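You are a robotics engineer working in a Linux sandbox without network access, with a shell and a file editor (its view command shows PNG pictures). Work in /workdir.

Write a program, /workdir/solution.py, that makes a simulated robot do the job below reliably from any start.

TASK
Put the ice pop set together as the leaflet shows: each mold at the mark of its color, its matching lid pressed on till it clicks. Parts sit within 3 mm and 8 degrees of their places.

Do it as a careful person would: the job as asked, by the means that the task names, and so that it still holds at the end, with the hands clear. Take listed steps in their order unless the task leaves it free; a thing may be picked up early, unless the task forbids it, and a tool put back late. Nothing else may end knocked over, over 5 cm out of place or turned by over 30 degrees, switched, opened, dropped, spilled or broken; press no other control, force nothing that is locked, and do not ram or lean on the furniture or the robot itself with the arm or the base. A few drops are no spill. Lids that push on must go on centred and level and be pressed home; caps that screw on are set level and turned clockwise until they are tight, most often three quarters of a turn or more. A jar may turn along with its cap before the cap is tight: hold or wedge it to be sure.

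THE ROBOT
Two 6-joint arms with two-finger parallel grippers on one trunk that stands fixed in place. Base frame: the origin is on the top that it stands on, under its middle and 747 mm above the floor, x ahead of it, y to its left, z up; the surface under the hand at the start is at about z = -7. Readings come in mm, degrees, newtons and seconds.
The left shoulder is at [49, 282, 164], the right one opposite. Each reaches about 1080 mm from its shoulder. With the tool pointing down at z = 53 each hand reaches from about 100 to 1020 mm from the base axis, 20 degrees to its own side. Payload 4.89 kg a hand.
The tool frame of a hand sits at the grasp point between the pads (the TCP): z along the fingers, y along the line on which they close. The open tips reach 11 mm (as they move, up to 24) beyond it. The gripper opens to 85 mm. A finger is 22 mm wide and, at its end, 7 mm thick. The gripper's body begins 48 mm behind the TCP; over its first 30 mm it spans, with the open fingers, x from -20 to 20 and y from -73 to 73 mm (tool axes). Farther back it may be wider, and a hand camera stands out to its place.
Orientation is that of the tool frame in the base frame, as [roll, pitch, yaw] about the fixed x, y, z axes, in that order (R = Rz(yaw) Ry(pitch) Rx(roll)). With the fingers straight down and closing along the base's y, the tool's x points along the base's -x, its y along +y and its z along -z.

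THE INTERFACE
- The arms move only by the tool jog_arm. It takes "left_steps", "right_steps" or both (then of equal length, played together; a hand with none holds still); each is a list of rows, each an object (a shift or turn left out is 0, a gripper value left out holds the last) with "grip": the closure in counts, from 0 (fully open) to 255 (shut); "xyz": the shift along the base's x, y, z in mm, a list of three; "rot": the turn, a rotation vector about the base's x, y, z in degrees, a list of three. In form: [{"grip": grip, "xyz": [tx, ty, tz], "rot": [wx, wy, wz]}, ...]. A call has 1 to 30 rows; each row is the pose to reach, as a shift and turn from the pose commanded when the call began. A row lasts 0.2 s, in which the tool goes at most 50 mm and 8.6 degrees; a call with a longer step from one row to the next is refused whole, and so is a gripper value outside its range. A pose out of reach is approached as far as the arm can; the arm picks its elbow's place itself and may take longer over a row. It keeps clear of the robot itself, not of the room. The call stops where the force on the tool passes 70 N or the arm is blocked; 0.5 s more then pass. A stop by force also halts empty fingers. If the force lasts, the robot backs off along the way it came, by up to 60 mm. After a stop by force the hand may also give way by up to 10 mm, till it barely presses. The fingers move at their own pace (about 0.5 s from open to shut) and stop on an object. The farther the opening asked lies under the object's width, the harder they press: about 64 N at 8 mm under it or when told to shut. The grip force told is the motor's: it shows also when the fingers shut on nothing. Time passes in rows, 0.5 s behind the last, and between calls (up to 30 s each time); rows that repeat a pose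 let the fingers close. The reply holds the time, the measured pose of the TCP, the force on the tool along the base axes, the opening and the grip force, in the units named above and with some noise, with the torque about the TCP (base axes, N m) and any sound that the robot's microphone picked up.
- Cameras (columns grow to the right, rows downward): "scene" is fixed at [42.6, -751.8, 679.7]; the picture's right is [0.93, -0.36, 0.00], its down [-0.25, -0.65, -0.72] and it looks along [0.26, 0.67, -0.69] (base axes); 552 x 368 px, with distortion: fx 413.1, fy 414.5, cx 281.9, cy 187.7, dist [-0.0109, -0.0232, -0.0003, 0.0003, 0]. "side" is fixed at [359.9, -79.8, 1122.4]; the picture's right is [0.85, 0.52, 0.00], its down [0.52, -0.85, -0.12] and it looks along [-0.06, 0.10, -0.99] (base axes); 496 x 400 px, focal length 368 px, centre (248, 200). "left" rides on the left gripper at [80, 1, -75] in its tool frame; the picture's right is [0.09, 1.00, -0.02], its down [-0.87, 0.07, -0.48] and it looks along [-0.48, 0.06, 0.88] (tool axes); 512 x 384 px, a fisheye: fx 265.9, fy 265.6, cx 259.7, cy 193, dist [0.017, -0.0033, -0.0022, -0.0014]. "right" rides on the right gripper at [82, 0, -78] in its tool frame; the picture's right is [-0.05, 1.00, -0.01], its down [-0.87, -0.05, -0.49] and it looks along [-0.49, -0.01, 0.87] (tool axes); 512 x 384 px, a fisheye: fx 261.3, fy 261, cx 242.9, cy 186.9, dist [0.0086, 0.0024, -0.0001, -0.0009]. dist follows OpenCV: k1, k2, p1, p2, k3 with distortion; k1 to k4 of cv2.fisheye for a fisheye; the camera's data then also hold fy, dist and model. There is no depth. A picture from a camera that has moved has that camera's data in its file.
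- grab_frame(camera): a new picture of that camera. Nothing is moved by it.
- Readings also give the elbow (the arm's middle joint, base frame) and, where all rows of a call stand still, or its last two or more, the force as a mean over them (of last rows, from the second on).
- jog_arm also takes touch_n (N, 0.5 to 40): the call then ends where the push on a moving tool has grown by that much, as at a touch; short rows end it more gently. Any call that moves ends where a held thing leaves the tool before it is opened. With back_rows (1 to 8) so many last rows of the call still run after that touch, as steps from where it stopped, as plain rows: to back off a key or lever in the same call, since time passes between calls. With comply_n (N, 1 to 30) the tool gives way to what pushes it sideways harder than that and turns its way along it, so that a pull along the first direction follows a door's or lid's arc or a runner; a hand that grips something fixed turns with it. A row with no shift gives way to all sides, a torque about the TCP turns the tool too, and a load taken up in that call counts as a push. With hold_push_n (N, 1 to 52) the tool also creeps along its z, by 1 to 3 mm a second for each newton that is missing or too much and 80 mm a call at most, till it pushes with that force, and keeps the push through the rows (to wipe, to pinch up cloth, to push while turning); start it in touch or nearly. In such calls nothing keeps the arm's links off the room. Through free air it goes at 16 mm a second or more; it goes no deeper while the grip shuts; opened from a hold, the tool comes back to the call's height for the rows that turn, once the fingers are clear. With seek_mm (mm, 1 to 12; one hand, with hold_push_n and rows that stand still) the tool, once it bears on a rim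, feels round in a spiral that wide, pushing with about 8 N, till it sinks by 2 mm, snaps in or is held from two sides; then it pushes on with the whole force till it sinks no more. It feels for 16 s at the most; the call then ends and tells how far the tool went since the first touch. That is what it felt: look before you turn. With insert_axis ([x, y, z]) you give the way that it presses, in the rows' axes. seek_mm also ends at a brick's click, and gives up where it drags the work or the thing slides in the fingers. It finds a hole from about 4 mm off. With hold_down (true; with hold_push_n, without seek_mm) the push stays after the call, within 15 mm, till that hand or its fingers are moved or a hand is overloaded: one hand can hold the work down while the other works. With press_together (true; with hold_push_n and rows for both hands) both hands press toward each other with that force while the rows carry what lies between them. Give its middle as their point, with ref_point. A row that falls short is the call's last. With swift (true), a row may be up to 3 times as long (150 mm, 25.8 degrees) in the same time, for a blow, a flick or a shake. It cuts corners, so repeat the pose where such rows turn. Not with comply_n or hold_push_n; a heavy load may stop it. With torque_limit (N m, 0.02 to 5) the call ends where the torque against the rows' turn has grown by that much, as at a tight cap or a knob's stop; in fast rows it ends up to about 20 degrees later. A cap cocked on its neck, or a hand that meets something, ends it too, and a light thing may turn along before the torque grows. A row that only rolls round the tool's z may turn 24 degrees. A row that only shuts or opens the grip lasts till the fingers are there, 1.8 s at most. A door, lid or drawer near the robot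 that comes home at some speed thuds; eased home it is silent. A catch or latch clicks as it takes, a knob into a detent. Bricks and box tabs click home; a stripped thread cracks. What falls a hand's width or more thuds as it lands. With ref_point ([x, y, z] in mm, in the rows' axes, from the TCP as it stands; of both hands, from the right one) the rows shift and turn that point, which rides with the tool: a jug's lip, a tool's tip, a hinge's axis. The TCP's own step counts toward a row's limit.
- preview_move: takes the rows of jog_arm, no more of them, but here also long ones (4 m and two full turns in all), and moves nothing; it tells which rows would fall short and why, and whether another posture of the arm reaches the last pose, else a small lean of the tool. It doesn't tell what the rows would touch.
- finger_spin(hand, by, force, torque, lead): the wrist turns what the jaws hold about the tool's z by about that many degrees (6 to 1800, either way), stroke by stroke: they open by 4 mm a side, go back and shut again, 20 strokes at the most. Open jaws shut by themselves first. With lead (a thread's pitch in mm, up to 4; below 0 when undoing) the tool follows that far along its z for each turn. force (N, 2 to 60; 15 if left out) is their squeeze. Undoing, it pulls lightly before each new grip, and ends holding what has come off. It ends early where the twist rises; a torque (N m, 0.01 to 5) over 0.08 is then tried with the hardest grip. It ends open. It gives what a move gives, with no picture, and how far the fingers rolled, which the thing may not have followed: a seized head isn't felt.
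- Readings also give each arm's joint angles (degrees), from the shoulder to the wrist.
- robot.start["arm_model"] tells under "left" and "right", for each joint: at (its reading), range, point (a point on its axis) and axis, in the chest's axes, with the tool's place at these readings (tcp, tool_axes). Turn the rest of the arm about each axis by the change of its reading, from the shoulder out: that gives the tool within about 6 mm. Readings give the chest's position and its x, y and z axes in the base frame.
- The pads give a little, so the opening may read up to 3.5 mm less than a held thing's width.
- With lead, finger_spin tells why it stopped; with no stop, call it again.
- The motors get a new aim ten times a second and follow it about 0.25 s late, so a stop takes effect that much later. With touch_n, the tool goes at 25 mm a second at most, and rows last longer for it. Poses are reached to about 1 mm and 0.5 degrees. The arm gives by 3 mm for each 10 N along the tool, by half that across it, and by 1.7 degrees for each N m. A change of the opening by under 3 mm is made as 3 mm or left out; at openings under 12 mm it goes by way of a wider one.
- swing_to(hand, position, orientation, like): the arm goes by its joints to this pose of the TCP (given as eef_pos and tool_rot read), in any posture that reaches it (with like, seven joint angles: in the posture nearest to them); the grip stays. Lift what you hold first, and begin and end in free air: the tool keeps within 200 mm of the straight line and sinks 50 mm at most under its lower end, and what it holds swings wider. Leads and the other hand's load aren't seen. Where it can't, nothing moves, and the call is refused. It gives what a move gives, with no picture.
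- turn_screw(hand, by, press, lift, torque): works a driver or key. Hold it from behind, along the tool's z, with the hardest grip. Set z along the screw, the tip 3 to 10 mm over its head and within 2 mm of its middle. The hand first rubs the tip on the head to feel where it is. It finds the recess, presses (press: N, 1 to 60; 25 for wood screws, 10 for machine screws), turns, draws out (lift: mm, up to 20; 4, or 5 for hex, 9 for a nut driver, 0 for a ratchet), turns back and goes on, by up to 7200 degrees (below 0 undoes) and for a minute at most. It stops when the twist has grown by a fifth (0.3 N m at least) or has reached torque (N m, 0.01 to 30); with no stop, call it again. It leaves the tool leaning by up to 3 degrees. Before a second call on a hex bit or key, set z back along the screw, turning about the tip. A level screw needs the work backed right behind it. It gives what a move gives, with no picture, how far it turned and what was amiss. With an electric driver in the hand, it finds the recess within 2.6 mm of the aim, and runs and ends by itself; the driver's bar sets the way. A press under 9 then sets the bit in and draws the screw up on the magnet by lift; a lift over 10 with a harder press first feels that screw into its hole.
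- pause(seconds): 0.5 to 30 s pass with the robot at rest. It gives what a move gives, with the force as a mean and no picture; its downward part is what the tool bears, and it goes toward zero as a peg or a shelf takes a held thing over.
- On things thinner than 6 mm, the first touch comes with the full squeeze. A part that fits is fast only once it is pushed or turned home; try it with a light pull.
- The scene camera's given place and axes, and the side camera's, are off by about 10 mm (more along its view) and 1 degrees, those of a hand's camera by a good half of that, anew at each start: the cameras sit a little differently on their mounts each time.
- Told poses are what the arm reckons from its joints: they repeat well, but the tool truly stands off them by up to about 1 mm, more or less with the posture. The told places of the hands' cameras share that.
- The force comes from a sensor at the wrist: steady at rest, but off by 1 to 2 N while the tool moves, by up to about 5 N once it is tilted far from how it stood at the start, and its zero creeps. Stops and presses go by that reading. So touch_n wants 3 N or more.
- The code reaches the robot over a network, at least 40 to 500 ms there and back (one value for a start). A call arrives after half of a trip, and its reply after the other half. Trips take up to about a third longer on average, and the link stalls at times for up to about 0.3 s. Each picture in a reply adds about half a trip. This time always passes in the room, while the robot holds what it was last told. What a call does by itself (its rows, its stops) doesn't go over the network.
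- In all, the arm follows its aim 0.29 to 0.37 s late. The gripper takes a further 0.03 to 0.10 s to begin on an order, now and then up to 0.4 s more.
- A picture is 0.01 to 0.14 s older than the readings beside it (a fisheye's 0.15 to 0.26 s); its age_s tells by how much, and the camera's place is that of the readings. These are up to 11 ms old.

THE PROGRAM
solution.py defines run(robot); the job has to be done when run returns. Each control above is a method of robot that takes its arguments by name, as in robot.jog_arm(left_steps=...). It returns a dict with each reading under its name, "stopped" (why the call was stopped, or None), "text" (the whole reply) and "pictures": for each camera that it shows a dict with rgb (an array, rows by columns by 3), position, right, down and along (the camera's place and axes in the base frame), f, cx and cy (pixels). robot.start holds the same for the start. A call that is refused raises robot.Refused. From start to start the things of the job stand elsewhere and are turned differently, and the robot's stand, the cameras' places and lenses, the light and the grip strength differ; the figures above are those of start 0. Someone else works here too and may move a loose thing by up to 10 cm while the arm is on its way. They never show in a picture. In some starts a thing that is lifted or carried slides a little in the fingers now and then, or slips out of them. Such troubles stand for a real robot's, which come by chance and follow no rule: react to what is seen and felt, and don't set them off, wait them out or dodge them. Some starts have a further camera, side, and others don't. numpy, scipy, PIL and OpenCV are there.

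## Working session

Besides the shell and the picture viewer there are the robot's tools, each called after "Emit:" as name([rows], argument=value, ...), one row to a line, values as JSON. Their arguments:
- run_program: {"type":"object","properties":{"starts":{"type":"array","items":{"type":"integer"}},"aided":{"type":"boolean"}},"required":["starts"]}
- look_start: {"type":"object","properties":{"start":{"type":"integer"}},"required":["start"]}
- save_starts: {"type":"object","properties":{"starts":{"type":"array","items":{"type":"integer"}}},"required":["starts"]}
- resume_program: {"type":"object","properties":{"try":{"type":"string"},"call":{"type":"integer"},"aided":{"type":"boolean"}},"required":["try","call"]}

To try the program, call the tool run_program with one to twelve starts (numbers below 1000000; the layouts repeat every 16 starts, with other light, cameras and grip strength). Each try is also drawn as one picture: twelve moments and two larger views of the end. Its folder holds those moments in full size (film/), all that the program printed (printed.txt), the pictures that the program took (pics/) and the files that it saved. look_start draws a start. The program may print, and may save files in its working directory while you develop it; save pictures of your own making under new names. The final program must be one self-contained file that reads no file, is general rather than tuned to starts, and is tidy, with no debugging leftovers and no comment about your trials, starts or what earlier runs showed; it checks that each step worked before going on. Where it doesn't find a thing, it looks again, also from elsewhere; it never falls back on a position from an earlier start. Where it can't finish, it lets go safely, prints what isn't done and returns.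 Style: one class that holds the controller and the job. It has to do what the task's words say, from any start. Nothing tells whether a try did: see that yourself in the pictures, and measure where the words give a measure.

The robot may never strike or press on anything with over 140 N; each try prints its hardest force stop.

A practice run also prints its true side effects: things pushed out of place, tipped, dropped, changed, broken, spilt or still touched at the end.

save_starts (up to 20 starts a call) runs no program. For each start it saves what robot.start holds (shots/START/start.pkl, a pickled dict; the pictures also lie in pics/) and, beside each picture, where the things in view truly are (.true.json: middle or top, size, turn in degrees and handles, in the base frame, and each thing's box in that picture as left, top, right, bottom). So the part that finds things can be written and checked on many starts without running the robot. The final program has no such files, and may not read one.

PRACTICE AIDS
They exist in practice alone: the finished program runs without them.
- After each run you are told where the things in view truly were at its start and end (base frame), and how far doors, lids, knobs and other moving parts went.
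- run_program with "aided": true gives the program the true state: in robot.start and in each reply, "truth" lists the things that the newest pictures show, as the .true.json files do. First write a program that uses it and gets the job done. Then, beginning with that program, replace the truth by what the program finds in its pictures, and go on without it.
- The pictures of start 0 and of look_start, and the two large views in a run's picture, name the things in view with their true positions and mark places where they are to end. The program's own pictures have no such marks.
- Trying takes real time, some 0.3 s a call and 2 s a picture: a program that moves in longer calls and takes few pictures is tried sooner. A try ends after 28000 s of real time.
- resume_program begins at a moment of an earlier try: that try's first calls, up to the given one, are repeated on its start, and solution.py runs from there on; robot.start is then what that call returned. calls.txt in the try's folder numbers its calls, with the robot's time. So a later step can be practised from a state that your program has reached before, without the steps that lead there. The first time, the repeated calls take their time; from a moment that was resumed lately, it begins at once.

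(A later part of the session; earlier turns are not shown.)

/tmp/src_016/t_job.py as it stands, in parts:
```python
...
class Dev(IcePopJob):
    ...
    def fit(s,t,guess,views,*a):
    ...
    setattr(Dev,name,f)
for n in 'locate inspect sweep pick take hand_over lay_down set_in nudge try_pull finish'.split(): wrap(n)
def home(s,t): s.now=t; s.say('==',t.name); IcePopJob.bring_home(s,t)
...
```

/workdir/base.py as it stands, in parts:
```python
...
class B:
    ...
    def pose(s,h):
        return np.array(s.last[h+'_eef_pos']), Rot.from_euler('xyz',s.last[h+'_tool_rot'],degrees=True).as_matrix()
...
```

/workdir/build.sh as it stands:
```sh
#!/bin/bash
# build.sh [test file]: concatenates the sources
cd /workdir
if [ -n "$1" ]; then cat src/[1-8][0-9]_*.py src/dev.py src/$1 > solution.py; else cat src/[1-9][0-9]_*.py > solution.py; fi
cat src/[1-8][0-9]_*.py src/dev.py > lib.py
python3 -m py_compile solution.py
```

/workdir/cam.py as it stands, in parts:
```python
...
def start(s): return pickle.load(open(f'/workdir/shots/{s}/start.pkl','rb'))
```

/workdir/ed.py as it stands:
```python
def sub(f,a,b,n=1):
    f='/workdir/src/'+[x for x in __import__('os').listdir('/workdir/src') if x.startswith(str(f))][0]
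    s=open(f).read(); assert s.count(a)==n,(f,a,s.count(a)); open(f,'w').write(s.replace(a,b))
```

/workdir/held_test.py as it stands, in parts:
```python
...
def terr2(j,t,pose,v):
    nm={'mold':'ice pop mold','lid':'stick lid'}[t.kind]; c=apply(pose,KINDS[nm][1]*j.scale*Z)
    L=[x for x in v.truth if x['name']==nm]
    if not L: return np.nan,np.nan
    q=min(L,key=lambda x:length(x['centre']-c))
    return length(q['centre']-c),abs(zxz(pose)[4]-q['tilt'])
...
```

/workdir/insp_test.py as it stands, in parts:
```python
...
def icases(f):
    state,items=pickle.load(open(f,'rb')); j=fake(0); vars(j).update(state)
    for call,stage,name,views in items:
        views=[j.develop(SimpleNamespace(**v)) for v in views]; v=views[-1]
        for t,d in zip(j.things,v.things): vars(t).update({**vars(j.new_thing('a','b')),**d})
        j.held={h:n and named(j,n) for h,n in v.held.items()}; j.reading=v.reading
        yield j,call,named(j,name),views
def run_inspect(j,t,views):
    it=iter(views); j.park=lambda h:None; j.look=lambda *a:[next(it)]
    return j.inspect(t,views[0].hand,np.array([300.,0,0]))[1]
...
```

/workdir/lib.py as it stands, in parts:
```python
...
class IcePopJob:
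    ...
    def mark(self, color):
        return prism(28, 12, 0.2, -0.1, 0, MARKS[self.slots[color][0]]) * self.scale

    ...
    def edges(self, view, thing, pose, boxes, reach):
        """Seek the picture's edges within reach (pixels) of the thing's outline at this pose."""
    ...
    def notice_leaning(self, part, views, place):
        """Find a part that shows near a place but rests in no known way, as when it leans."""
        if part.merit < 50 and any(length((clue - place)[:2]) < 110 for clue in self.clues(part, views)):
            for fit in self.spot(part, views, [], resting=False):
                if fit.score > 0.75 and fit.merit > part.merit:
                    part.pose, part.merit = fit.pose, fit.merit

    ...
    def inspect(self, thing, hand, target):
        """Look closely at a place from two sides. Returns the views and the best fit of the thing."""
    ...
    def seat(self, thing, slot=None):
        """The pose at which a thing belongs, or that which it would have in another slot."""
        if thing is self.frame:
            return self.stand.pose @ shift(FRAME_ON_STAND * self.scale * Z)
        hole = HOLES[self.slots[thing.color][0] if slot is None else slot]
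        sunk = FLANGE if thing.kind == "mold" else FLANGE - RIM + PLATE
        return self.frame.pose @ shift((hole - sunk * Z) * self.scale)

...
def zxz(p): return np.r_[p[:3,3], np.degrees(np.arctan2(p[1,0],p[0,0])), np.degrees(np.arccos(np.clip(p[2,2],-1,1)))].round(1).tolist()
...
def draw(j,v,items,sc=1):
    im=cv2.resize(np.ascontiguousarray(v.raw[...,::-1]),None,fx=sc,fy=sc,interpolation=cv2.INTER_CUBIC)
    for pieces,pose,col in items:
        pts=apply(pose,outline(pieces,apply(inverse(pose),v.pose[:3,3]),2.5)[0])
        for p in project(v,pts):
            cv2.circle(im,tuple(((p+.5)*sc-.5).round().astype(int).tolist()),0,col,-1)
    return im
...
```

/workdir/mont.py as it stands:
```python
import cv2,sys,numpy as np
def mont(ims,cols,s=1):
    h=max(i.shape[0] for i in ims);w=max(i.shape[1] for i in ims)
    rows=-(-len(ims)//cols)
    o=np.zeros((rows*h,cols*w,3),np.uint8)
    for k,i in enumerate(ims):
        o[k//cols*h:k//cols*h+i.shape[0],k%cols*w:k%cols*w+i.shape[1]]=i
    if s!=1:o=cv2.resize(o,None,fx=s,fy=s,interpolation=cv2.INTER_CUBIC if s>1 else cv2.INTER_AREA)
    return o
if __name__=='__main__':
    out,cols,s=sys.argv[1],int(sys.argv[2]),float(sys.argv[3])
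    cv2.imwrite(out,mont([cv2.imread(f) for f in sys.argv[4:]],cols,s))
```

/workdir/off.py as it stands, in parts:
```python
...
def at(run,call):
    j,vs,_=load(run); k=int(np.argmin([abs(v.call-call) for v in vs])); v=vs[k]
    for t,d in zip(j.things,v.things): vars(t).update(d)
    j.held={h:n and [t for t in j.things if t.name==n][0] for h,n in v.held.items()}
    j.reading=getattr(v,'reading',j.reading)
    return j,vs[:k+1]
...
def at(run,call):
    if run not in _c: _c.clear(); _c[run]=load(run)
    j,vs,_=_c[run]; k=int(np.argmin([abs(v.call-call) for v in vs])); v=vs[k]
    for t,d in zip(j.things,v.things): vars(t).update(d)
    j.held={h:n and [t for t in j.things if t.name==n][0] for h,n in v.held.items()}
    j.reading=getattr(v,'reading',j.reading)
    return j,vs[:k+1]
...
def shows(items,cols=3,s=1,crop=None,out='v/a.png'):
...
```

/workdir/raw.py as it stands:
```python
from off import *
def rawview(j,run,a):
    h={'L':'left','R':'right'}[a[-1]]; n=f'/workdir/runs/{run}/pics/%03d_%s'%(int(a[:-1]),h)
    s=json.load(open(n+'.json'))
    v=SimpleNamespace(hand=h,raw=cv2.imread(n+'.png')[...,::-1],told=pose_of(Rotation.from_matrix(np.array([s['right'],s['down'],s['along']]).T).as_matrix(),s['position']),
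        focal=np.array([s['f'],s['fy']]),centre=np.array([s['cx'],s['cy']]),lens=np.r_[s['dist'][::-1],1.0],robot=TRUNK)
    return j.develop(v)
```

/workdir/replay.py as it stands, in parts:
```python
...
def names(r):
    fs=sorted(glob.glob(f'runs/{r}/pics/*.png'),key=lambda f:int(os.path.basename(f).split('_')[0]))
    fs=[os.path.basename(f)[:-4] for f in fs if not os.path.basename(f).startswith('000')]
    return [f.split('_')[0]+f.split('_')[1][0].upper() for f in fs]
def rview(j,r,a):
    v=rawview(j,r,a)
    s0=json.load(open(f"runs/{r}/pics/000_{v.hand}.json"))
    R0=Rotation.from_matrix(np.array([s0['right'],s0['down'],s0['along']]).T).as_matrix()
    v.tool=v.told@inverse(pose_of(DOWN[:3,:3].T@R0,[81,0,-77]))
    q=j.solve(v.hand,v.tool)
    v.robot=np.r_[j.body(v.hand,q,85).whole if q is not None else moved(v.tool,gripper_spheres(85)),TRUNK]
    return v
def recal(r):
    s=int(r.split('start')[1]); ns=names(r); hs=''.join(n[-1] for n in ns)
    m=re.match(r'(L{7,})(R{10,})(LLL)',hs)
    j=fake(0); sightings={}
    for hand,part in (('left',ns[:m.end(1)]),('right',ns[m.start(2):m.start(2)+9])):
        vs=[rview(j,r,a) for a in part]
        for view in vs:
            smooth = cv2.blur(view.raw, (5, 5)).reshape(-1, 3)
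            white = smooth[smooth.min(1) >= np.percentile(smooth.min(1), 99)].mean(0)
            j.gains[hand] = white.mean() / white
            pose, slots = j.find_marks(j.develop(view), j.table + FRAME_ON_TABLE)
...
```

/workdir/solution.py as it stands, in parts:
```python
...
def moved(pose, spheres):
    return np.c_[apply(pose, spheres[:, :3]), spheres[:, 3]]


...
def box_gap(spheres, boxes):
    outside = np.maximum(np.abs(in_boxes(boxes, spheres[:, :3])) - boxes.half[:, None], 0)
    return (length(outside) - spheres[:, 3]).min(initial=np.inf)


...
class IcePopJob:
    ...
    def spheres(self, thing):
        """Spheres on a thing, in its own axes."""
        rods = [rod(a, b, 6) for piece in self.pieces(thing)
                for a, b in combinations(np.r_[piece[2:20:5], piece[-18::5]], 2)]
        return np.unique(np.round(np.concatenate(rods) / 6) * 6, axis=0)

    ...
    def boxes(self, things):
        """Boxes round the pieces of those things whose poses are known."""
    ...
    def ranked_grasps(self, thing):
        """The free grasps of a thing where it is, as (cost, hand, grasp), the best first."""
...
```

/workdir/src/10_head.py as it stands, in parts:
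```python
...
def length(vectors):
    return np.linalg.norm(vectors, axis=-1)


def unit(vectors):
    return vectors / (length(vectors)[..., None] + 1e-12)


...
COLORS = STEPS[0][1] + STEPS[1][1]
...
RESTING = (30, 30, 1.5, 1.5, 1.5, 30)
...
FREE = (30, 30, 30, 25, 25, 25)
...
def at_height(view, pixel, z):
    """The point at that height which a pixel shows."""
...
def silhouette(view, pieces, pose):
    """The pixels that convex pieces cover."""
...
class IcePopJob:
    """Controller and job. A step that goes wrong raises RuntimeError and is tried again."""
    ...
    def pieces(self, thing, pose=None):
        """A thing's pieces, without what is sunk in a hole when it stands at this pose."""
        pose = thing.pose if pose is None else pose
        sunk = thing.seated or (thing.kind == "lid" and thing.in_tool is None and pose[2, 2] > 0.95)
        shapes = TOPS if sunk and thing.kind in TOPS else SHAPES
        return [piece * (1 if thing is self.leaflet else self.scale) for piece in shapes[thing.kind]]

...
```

```bash
cd /workdir && cat > a.py <<'E'
from ed import sub
sub(10,'''TILTS = [0 * X, 180 * X] + [angle * axis for angle in (35, 75, 105, 145) for axis in (X, Y)]
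''','''TILTS = ([0 * X, 180 * X] + [angle * axis for angle in (35, 75, 105, 145) for axis in (X, Y)]
         + [angle * unit(X + side * Y) for angle in (70, 110) for side in (1, -1)])
''')
sub(30,'''        fits = [self.fit(thing, self.seat(thing, slot), views, FREE, reach)
                for slot in range(0 if resting else 6)]
''','''        likely = [] if resting else [thing.pose, *(self.seat(thing, slot) for slot in range(6))]
        fits = [self.fit(thing, pose, views, FREE, reach) for pose in likely if pose is not None]
''')
sub(30,"key=lambda guess: -guess[0])[:4]:","key=lambda guess: -guess[0])[:5]:")
E
python3 a.py && sed -i 's/set_in nudge try_pull/set_in make_room try_pull/' src/t_job.py && ./build.sh && cat insp_test.py && ls /tmp/insp | head -3; ls /tmp/insp | wc -l; ls /tmp/*.pkl
```

```text
from held_test import *
def icases(f):
    state,items=pickle.load(open(f,'rb')); j=fake(0); vars(j).update(state)
    for call,stage,name,views in items:
        views=[j.develop(SimpleNamespace(**v)) for v in views]; v=views[-1]
        for t,d in zip(j.things,v.things): vars(t).update({**vars(j.new_thing('a','b')),**d})
        j.held={h:n and named(j,n) for h,n in v.held.items()}; j.reading=v.reading
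        yield j,call,named(j,name),views
def run_inspect(j,t,views):
    it=iter(views); j.park=lambda h:None; j.look=lambda *a:[next(it)]
    return j.inspect(t,views[0].hand,np.array([300.,0,0]))[1]
def one(f):
    rows=[]
    for j,call,t,views in icases(f):
        fit=run_inspect(j,t,views)
        rows.append((f[10:-4],call,t.name,*((fit.score,*terr2(j,t,fit.pose,views[-1])) if fit else (0,np.nan,np.nan))))
    return rows
if __name__=='__main__':
    R=sum(Pool(2).map(one,sorted(glob.glob('/tmp/insp/*.pkl')),1),[]); pickle.dump(R,open('/tmp/insp_%s.res'%sys.argv[1],'wb'))
    for kind in('mold','lid'):
        A=np.array([r[3:] for r in R if kind in r[2]]); F=A[A[:,0]>0]
        print(kind,len(A),'found',len(F),'score %.3f p5 %.2f'%(F[:,0].mean(),np.percentile(F[:,0],5)),'bad',int(((F[:,1]>3.5)|(F[:,2]>5)).sum()),'very',int(((F[:,1]>10)|(F[:,2]>15)).sum()),'median',np.nanmedian(F[:,1:],0))
    if len(sys.argv)>2:
        B={r[:3]:r for r in pickle.load(open('/tmp/insp_%s.res'%sys.argv[2],'rb'))}
        cls=lambda r:0 if not r[3] else 1 if r[4]<3.5 and r[5]<5 else 2
        for r in R:
            if r[:3] in B and cls(r)!=cls(B[r[:3]]): print(*r[:3],np.round(B[r[:3]][3:],2),np.round(r[3:],2))
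015_start22.pkl
015_start27.pkl
015_start30.pkl
22
/tmp/ol.pkl
/tmp/pickfits.pkl
/tmp/rows.pkl
/tmp/tight39.pkl
/tmp/wall_idx.pkl
/tmp/wall_set.pkl
```

```bash
cd /workdir && ls -lt /tmp/insp_*.res; python3 - <<'E'
s=open('insp_test.py').read()
s=s.replace("    return j.inspect(t,views[0].hand,np.array([300.,0,0]))[1]","""    target=np.mean([at_height(v,v.centre,j.table+25) for v in views],0)
    def nl(part,vs,place):
        m=part.merit; IcePopJob.notice_leaning(j,part,vs,place)
        if part.merit!=m: print('leaning',vs[-1].call,part.name,round(m),round(part.merit),np.round(terr2(j,part,part.pose,vs[-1]),1),flush=True)
    j.notice_leaning=nl
    return j.inspect(t,views[0].hand,target)[1]""")
open('insp_test.py','w').write(s)
E
B=$(ls -t /tmp/insp_*.res | head -1 | sed 's/.*insp_//; s/.res//'); echo $B; (time OMP_NUM_THREADS=1 OPENBLAS_NUM_THREADS=1 python3 insp_test.py v6 $B) > /tmp/insp_v6.txt 2>&1; cat /tmp/insp_v6.txt
```

```text
-rw-r--r-- 1 agent agent 38999 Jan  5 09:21 /tmp/insp_t2.res
-rw-r--r-- 1 agent agent 38972 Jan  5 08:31 /tmp/insp_t1.res
-rw-r--r-- 1 agent agent 38891 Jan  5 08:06 /tmp/insp_base.res
t2
Still running in the background as job /tmp/bash_jobs.1000/5c051d4f2c5d (pid 14231).
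```

```bash
cat /tmp/insp_v6.txt
```

```text
mold 253 found 242 score 0.932 p5 0.81 bad 10 very 0 median [0.96 0.4 ]
lid 279 found 244 score 0.949 p5 0.84 bad 3 very 2 median [0.85 0.3 ]
016_start35 1337 orange lid [ 0. nan nan] [0.84 1.19 0.5 ]
016_start35 1386 orange lid [ 0.63 59.08 11.1 ] [0.91 0.56 0.2 ]
016_start35 1394 orange lid [ 0. nan nan] [ 0.73 58.72  5.4 ]
017_start53 740 red mold [0.75 3.49 0.3 ] [0.78 3.54 0.2 ]
019_start32 966 purple lid [ 0.88 18.47 42.  ] [1.   1.79 0.3 ]

real	12m9.371s
user	23m47.253s
sys	0m0.993s
```

```bash
cd /workdir && cat > b.py <<'E'
from insp_test import *
ims=[]
for j,call,t,views in icases('/tmp/insp/016_start35.pkl'):
    if call in (1337,1386,1394):
        print(call,'before',None if t.pose is None else zxz(t.pose))
        fit=run_inspect(j,t,views); print(zxz(fit.pose),fit.score,fit.merit,fit.seen,j.table)
        ims+=[draw(j,v,[(j.pieces(t,fit.pose),fit.pose,(255,0,255))],2)[150:650,200:850] for v in views]
cv2.imwrite('v/a.png',mont(ims,3))
E
python3 b.py | sed 's/np.float64//g'
```

```text
1337 before [256.0, -47.1, 23.1, -175.2, 2.7]
[284.8, -42.8, 78.0, 158.9, 66.5] 0.8435155343379053 58.56413505143316 0.704 -2.1261970551137104
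1386 before [251.1, -45.9, 21.9, -175.0, 5.3]
[285.0, -43.5, 78.0, 155.7, 65.8] 0.9139702287921094 110.07081962039855 0.9327731092436975 -2.1261970551137104
1394 before [251.1, -45.9, 21.9, -175.0, 5.3]
[245.7, -55.2, 32.1, -171.0, 5.4] 0.7290881021343806 12.488088545296943 0.9625 -2.1261970551137104
```

View /workdir/v/a.png

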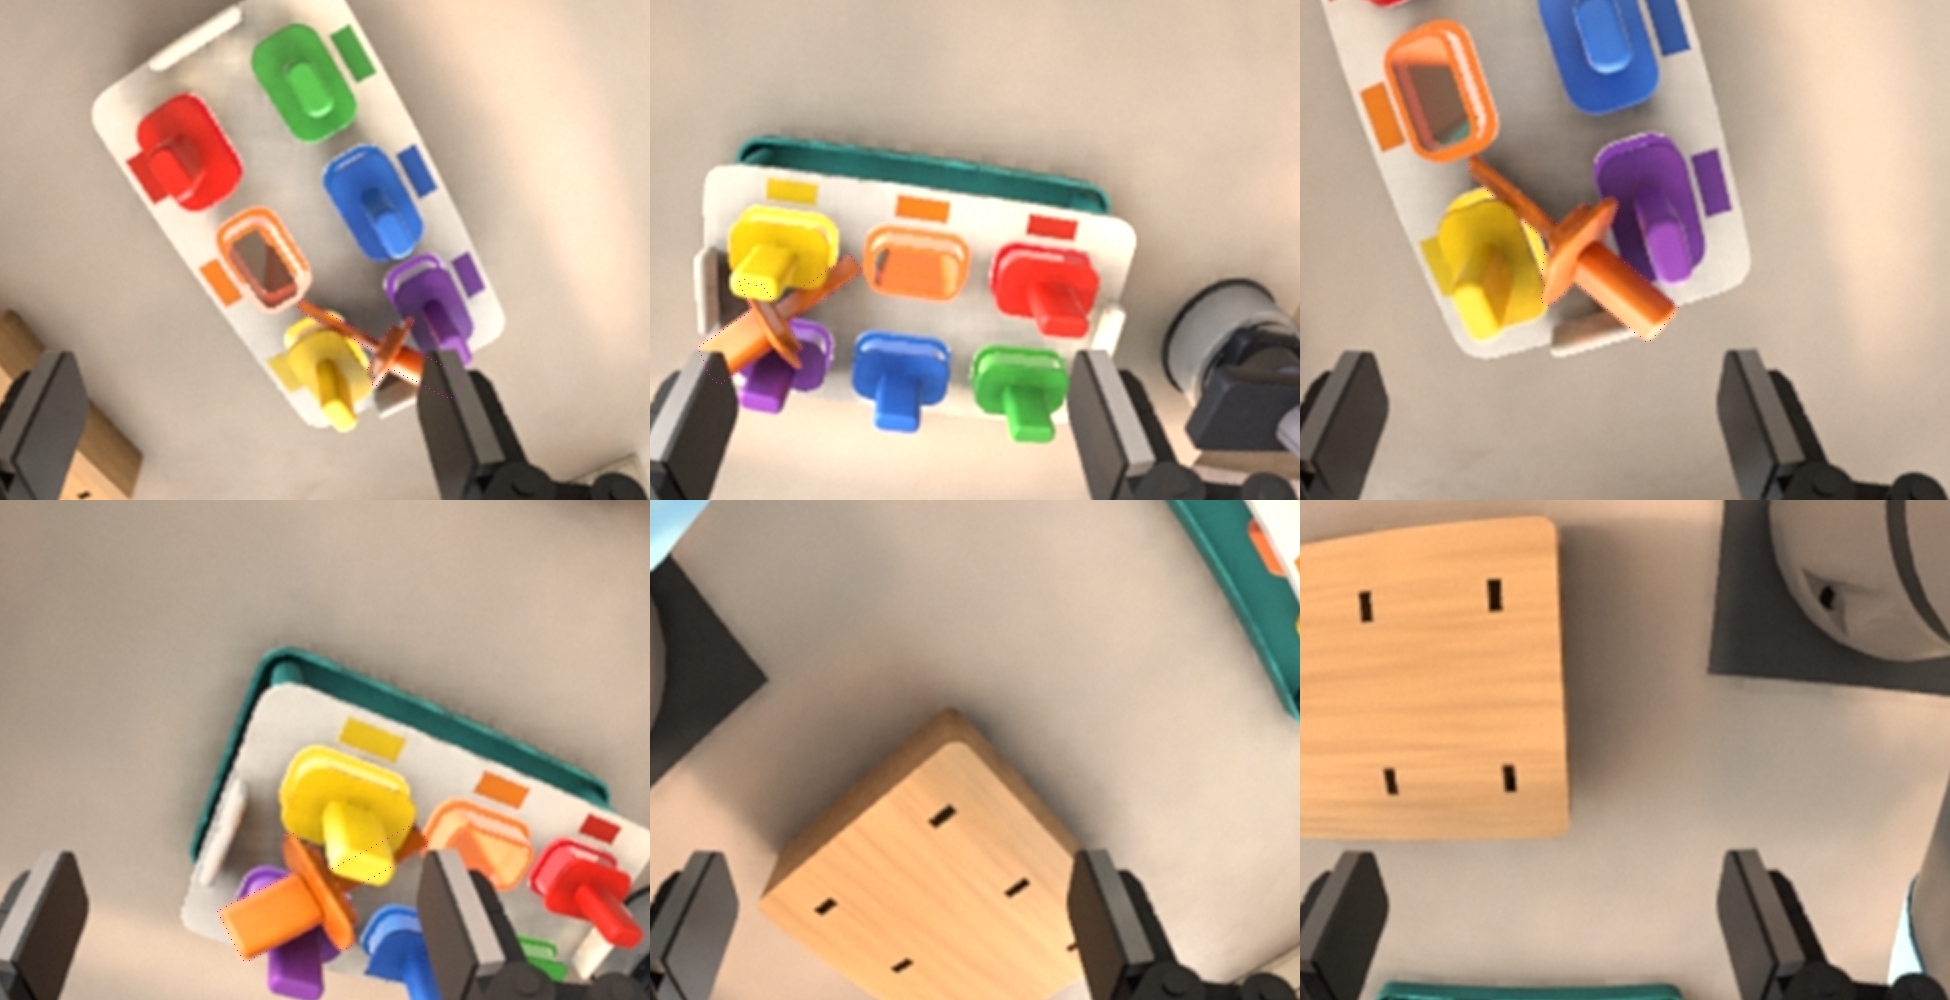

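```bash
cd /workdir && (cat src/t_job.py; echo 'Dev.notice_leaning=lambda *a:None') > src/t_room1.py && (cat src/t_job.py; cat <<'E'
Dev.pushes=lambda s,t:iter(())
def rg(s,t):
    if t.name=='purple lid' and box_gap(moved(t.pose,s.spheres(t)),s.boxes([s.parts['lid','orange']]))<20: return []
    return IcePopJob.ranked_grasps(s,t)
Dev.ranked_grasps=rg
E
) > src/t_room2.py && ./build.sh t_room1.py
```

```text
(no output)
```

Emit:
run_program(starts=[6428], aided=true)

```text
start 6428: the program ran to its end; ended at 3601 s after 1914 calls; force stops 0; side effects: none; picture: runs/038_start6428/film.png
truly, at the start (base frame, mm): ice pop stand middle [231.0, 102.0, 27.0], turned -20.0 degrees; mold frame middle [469.0, 139.0, 11.0], turned -107.0 degrees; ice pop mold middle [426.0, 351.0, 6.0], turned -103.0 degrees; ice pop mold middle [287.0, 276.0, 6.0], turned -71.0 degrees; ice pop mold middle [274.0, 425.0, 6.0], turned 62.0 degrees; ice pop mold middle [397.0, 429.0, 6.0], turned 85.0 degrees; ice pop mold middle [533.0, 433.0, 6.0], turned 84.0 degrees; ice pop mold middle [280.0, 534.0, 6.0], turned 82.0 degrees; stick lid middle [380.0, -210.0, 48.0], turned 92.0 degrees; stick lid middle [459.0, -72.0, 14.0], turned 70.0 degrees; stick lid middle [163.0, -107.0, 10.0], turned -178.0 degrees; stick lid middle [195.0, -239.0, 10.0], turned 159.0 degrees; stick lid middle [609.0, -154.0, 10.0], turned -175.0 degrees; stick lid middle [417.0, -40.0, 10.0], turned -48.0 degrees; ice pop set leaflet middle [720.0, 173.0, 118.0], turned -90.0 degrees; drying block middle [379.0, -167.0, 20.0], turned -88.0 degrees
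truly, at the end (base frame, mm): ice pop stand middle [231.0, 101.0, 27.0], turned -20.0 degrees; mold frame middle [232.0, 101.0, 70.0], turned -20.0 degrees; ice pop mold middle [157.0, 95.0, 45.0], turned -20.0 degrees; ice pop mold middle [222.0, 70.0, 45.0], turned -20.0 degrees; ice pop mold middle [287.0, 48.0, 45.0], turned -20.0 degrees; ice pop mold middle [179.0, 155.0, 45.0], turned -20.0 degrees; ice pop mold middle [243.0, 131.0, 45.0], turned -21.0 degrees; ice pop mold middle [308.0, 107.0, 45.0], turned -20.0 degrees; stick lid middle [222.0, 70.0, 81.0], turned -20.0 degrees; stick lid middle [462.0, -74.0, 14.0], turned 71.0 degrees; stick lid middle [287.0, 48.0, 81.0], turned -20.0 degrees; stick lid middle [179.0, 155.0, 81.0], turned -20.0 degrees; stick lid middle [243.0, 131.0, 81.0], turned -20.0 degrees; stick lid middle [308.0, 107.0, 81.0], turned 160.0 degrees
purple lid: the purple lid isn't seen in the right hand
purple lid: the purple lid isn't seen in the right hand
purple lid: the purple lid isn't seen in the right hand
purple lid: the purple lid has slipped from the right hand
red lid: the red lid isn't found
red lid: the red lid isn't found
red lid: the red lid isn't found
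red lid: the red lid isn't found
red lid: the red lid isn't found
red lid: the red lid isn't found
red lid: the red lid isn't found
red lid: the red lid isn't found
red lid: the red lid isn't found
red lid: the red lid isn't found
red lid: the red lid isn't found
red lid: the red lid isn't found
Giving up: a step of the leaflet can't be finished
Not in place: red lid
```

```bash
cd /workdir && cat lg.sh; awk '/== purple lid/,/== blue lid/' runs/038_start6428/log.txt | grep -v 'fit measure_held' | cut -c1-170 | head -90; awk '/== orange lid/,/== red lid/' runs/038_start6428/log.txt | grep -v 'fit measure_held'| cut -c1-170 | head -40
```

```text
#!/bin/bash
# lg.sh run "thing": that thing's part of the log
awk -v t="$2" '$2=="==" {on=index($0,t)} on' /workdir/runs/$1/log.txt | grep -v -E ' (inspect|take|locate) ' | cut -c1-${3:-170}
546 == purple lid
546 locate purple lid
546 inspect purple lid right 
554 pick purple lid
559   fit pick purple lid score 1.00 seen 0.59 moved 0.3 0.1 err 0.6 0.6
559 take right purple lid  
564   width 4.0 want 3.5 cost 44.1 93.5 [2.3, 5.4, 14.5]
565 hand_over right  
573 !! error in hand_over the purple lid isn't seen in the right hand
573 hand_over right  
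581 !! error in hand_over the purple lid isn't seen in the right hand
581 hand_over right  
589 !! error in hand_over the purple lid isn't seen in the right hand
589 lay_down right
591 !! thud stopped in row 15 (right hand): the held thing left the tool; the commanded pose is now the measured one [1.6, -1.5, -0.1] [0.9, 0.3, 0.2]
591 !! arrive right at [47.5, 42.4, 70.9, 126.0, 61.5, 7.7] other [-19.8, -20.9, 89.7, 68.7, 90.0, -19.8] goal [ 47.45  44.73  73.32 130.96  61.44   7.49]
591 !! error in lay_down the purple lid has slipped from the right hand
591 locate purple lid
591 inspect purple lid left 
600 inspect purple lid left 
609 pick purple lid
613   fit pick purple lid score 0.97 seen 1.00 moved 0.6 0.2 err 12.0 94.1
613 take left purple lid  
618   width 11.7 want 11.9 cost 18.0 97.6 [0.3, 0.2, -1.2]
619 lay_down left
621   touch lay_down {'step': 5, 'touch_n': 4} [-0.4  0.2  4.1]
623 locate purple lid
623 inspect purple lid left 
631 pick purple lid
635   fit pick purple lid score 0.98 seen 0.78 moved 0.6 0.3 err 12.5 95.2
635 take left purple lid  
640   width 4.0 want 3.5 cost 6.0 93.0 [2.2, -0.8, 0.2]
641 hand_over left  
648   fit hand_over purple lid score 0.93 seen 1.00 moved 0.3 0.0 err 9.2 62.2
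649 take right purple lid  
654   width 11.7 want 11.9 cost 0.0 97.6 [-1.2, 0.3, 0.4]
660 set_in right 
668   fit sight_seat white frame score 0.93 seen 0.68 moved 1.2 0.8 err 1.0 1.0
668   fit sight_seat white frame score 1.00 seen 0.77 moved 1.6 0.3 err 1.0 0.2
668   fit sight_seat white frame score 0.94 seen 0.77 moved 1.6 0.2 err 1.0 0.3
676   touch set_in {'step': 2, 'touch_n': 5} [ 0.4  0.2 11.5]
676 finish right
677 !! snap None [1.4, 1.0, -0.4] [-2.6, -1.5, 13.9]
677   push 15 None [307.3 108.2 117.4] [-2.6, -1.5, 13.9]
678   push None None [307.1 108.3 117.4] [-1.0, 0.3, 6.7]
679   push None None [307.  107.7 117.5] [-1.0, 0.3, 2.5]
682 == blue lid
856 == orange lid
856 locate orange lid
856 inspect orange lid right 
865 pick orange lid
869   fit pick orange lid score 0.98 seen 0.85 moved 0.5 0.1 err 1.4 0.9
869 take right orange lid  
874   width 20.9 want 23.9 cost 13.4 97.6 [-0.4, -0.8, 1.2]
876 set_in right 
883   fit sight_seat white frame score 0.98 seen 0.72 moved 1.1 0.6 err 1.0 0.9
883   fit sight_seat white frame score 1.00 seen 0.60 moved 1.7 0.5 err 0.4 0.3
883   fit sight_seat white frame score 0.98 seen 0.74 moved 1.9 0.3 err 0.7 0.4
891   touch set_in {'step': 2, 'touch_n': 5} [-0.3 -0.3 10.2]
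891 finish right
892 !! snap None [0.9, 0.5, 0.3] [-3.4, -3.9, 15.6]
892   push 15 None [220.9  69.8 121.3] [-3.4, -3.9, 15.6]
893   push None None [220.7  69.5 121.3] [-1.2, 0.4, 5.3]
894   push None None [220.7  69.6 121.4] [-1.7, 0.1, 0.9]
897 == red lid
```

```bash
cd /workdir && cat > b.py <<'E'
from off import *
r='038_start6428'
shows([(r,c) for c in (571,573,581,860,864,869,881,883)],cols=4)
j,vs=at(r,2000); last=None
for v in vs:
    if v.call>870: break
    cur=[(t['name'],None if t['pose'] is None else np.round(t['pose'][:3,3],-1).tolist(),round(t['merit'])) for t in v.things if t['name'] in('orange lid','red lid')]
    if cur!=last: print(v.call,v.hand,cur)
    last=cur
print(j.gains)
E
python3 b.py
```

```text
5 left [('orange lid', None, 0), ('red lid', None, 0)]
94 right [('orange lid', [430.0, -50.0, 0.0], 8), ('red lid', None, 0)]
103 left [('orange lid', None, 0), ('red lid', [380.0, -210.0, 0.0], 49)]
107 left [('orange lid', [440.0, -60.0, 0.0], 8), ('red lid', [380.0, -210.0, 0.0], 49)]
115 left [('orange lid', [470.0, -120.0, -0.0], 29), ('red lid', [380.0, -210.0, 0.0], 49)]
559 right [('orange lid', [470.0, -120.0, -0.0], 29), ('red lid', [380.0, -210.0, 0.0], 73)]
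694 right [('orange lid', [380.0, -210.0, 0.0], 38), ('red lid', [380.0, -210.0, 0.0], 73)]
752 right [('orange lid', [380.0, -210.0, 0.0], 40), ('red lid', [380.0, -210.0, 0.0], 73)]
869 right [('orange lid', [380.0, -210.0, -0.0], 77), ('red lid', [380.0, -210.0, -0.0], 74)]
{'left': array([0.99, 0.99, 1.03]), 'right': array([0.97, 0.99, 1.04])}
```

View /workdir/v/a.png

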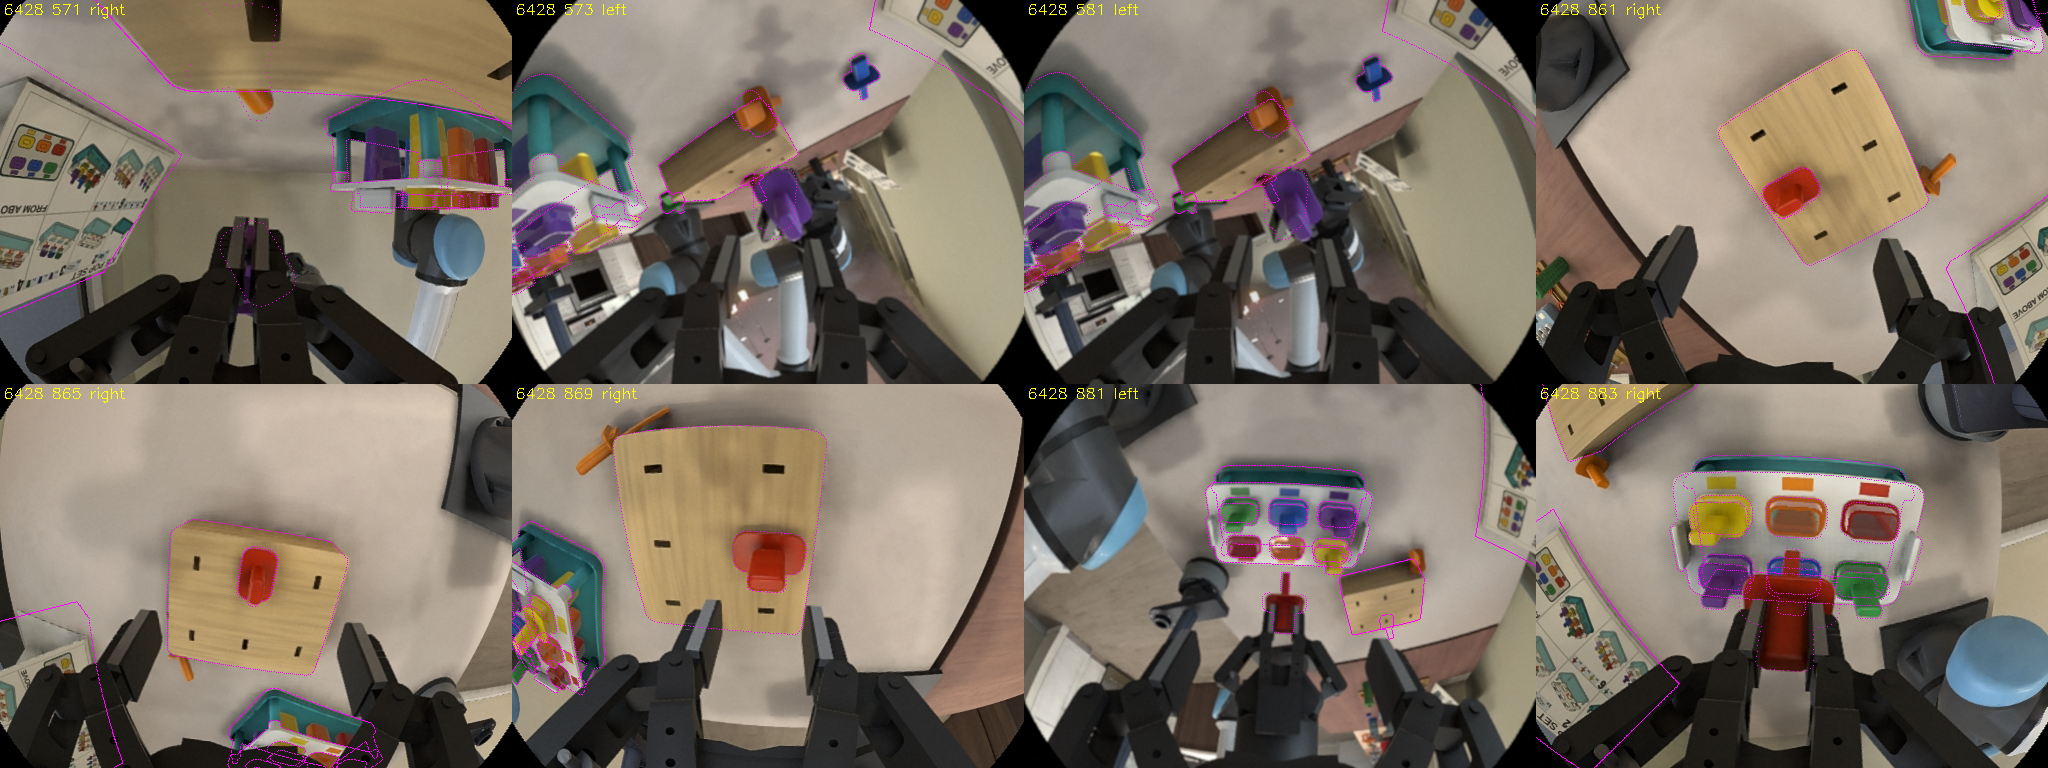

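```bash
cd /workdir && cat > mk_hue.py <<'E'
from replay import *
from multiprocessing import Pool
def med(v,mask):
    h=v.hsv[mask>0]
    if len(h)<15: return None
    return h.astype(np.float16)[::max(1,len(h)//300)]
def one(r):
    try: j=recal(r)
    except Exception as e: print(r,repr(e)); return []
    ns=names(r); hs=''.join(n[-1] for n in ns); m=re.match(r'(L{7,})(R{10,})(LLL)',hs); rows=[]
    for a in ns[m.end(1)-8:m.end(1)]+ns[m.start(2)+1:m.start(2)+9]:
        v=rview(j,r,a); f=j.fit(j.frame,j.frame.pose,[v],FREE,5)
        if f.score>0.8 and f.seen>0.9:
            for c in COLORS:
                mk=cv2.erode(silhouette(v,[j.mark(c)],f.pose),np.ones((3,3),np.uint8))
                rows.append((r,a,'mark',c,0,f.score,med(v,mk)))
    # parts where the survey found them, in all later pictures in which they still fit
    for a in ns[m.end(2)-3::2]:
        v=rview(j,r,a)
        for t in j.parts.values():
            if t.pose is None or t.merit<25: continue
            e=j.edges(v,t,t.pose,j.boxes(o for o in j.things if o is not t),3)
            if e and e.share>0.8 and (e.sure*(np.abs(e.miss)<2.2)).mean()>0.6:
                f=j.fit(t,t.pose,[v],RESTING,3)
                if f.score>0.8: rows.append((r,a,t.kind,t.color,length(f.middle-v.pose[:3,3]),f.score,med(v,silhouette(v,j.pieces(t),f.pose))))
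    return rows
if __name__=='__main__':
    seen={}
    for r in sorted(os.listdir('runs')):
        if int(r[:3])>=15 and os.path.isdir(f'runs/{r}/pics') and re.match(r'(L{7,})(R{10,})(LLL)',''.join(n[-1] for n in names(r))): seen[r.split('start')[1]]=r
    print(len(seen))
    R=sum(Pool(2).map(one,list(seen.values()),1),[]); pickle.dump(R,open('/tmp/hues.pkl','wb')); print(len(R))
E
time OMP_NUM_THREADS=1 OPENBLAS_NUM_THREADS=1 python3 mk_hue.py
```

```text
99
Still running in the background as job /tmp/bash_jobs.1000/b5fac104add2 (pid 14566).
```

```bash
cd /workdir; J=/tmp/bash_jobs.1000/b5fac104add2; for i in $(seq 56); do [ -f $J/rc ] && break; sleep 10; done; cat $J/stdout $J/stderr; cat $J/rc; ls -la /tmp/hues.pkl; pgrep -fa mk_hue | cut -c1-80
```

```text
99
22558

real	16m31.320s
user	32m7.061s
sys	0m7.149s
0
-rw-r--r-- 1 agent agent 41079231 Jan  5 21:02 /tmp/hues.pkl
```

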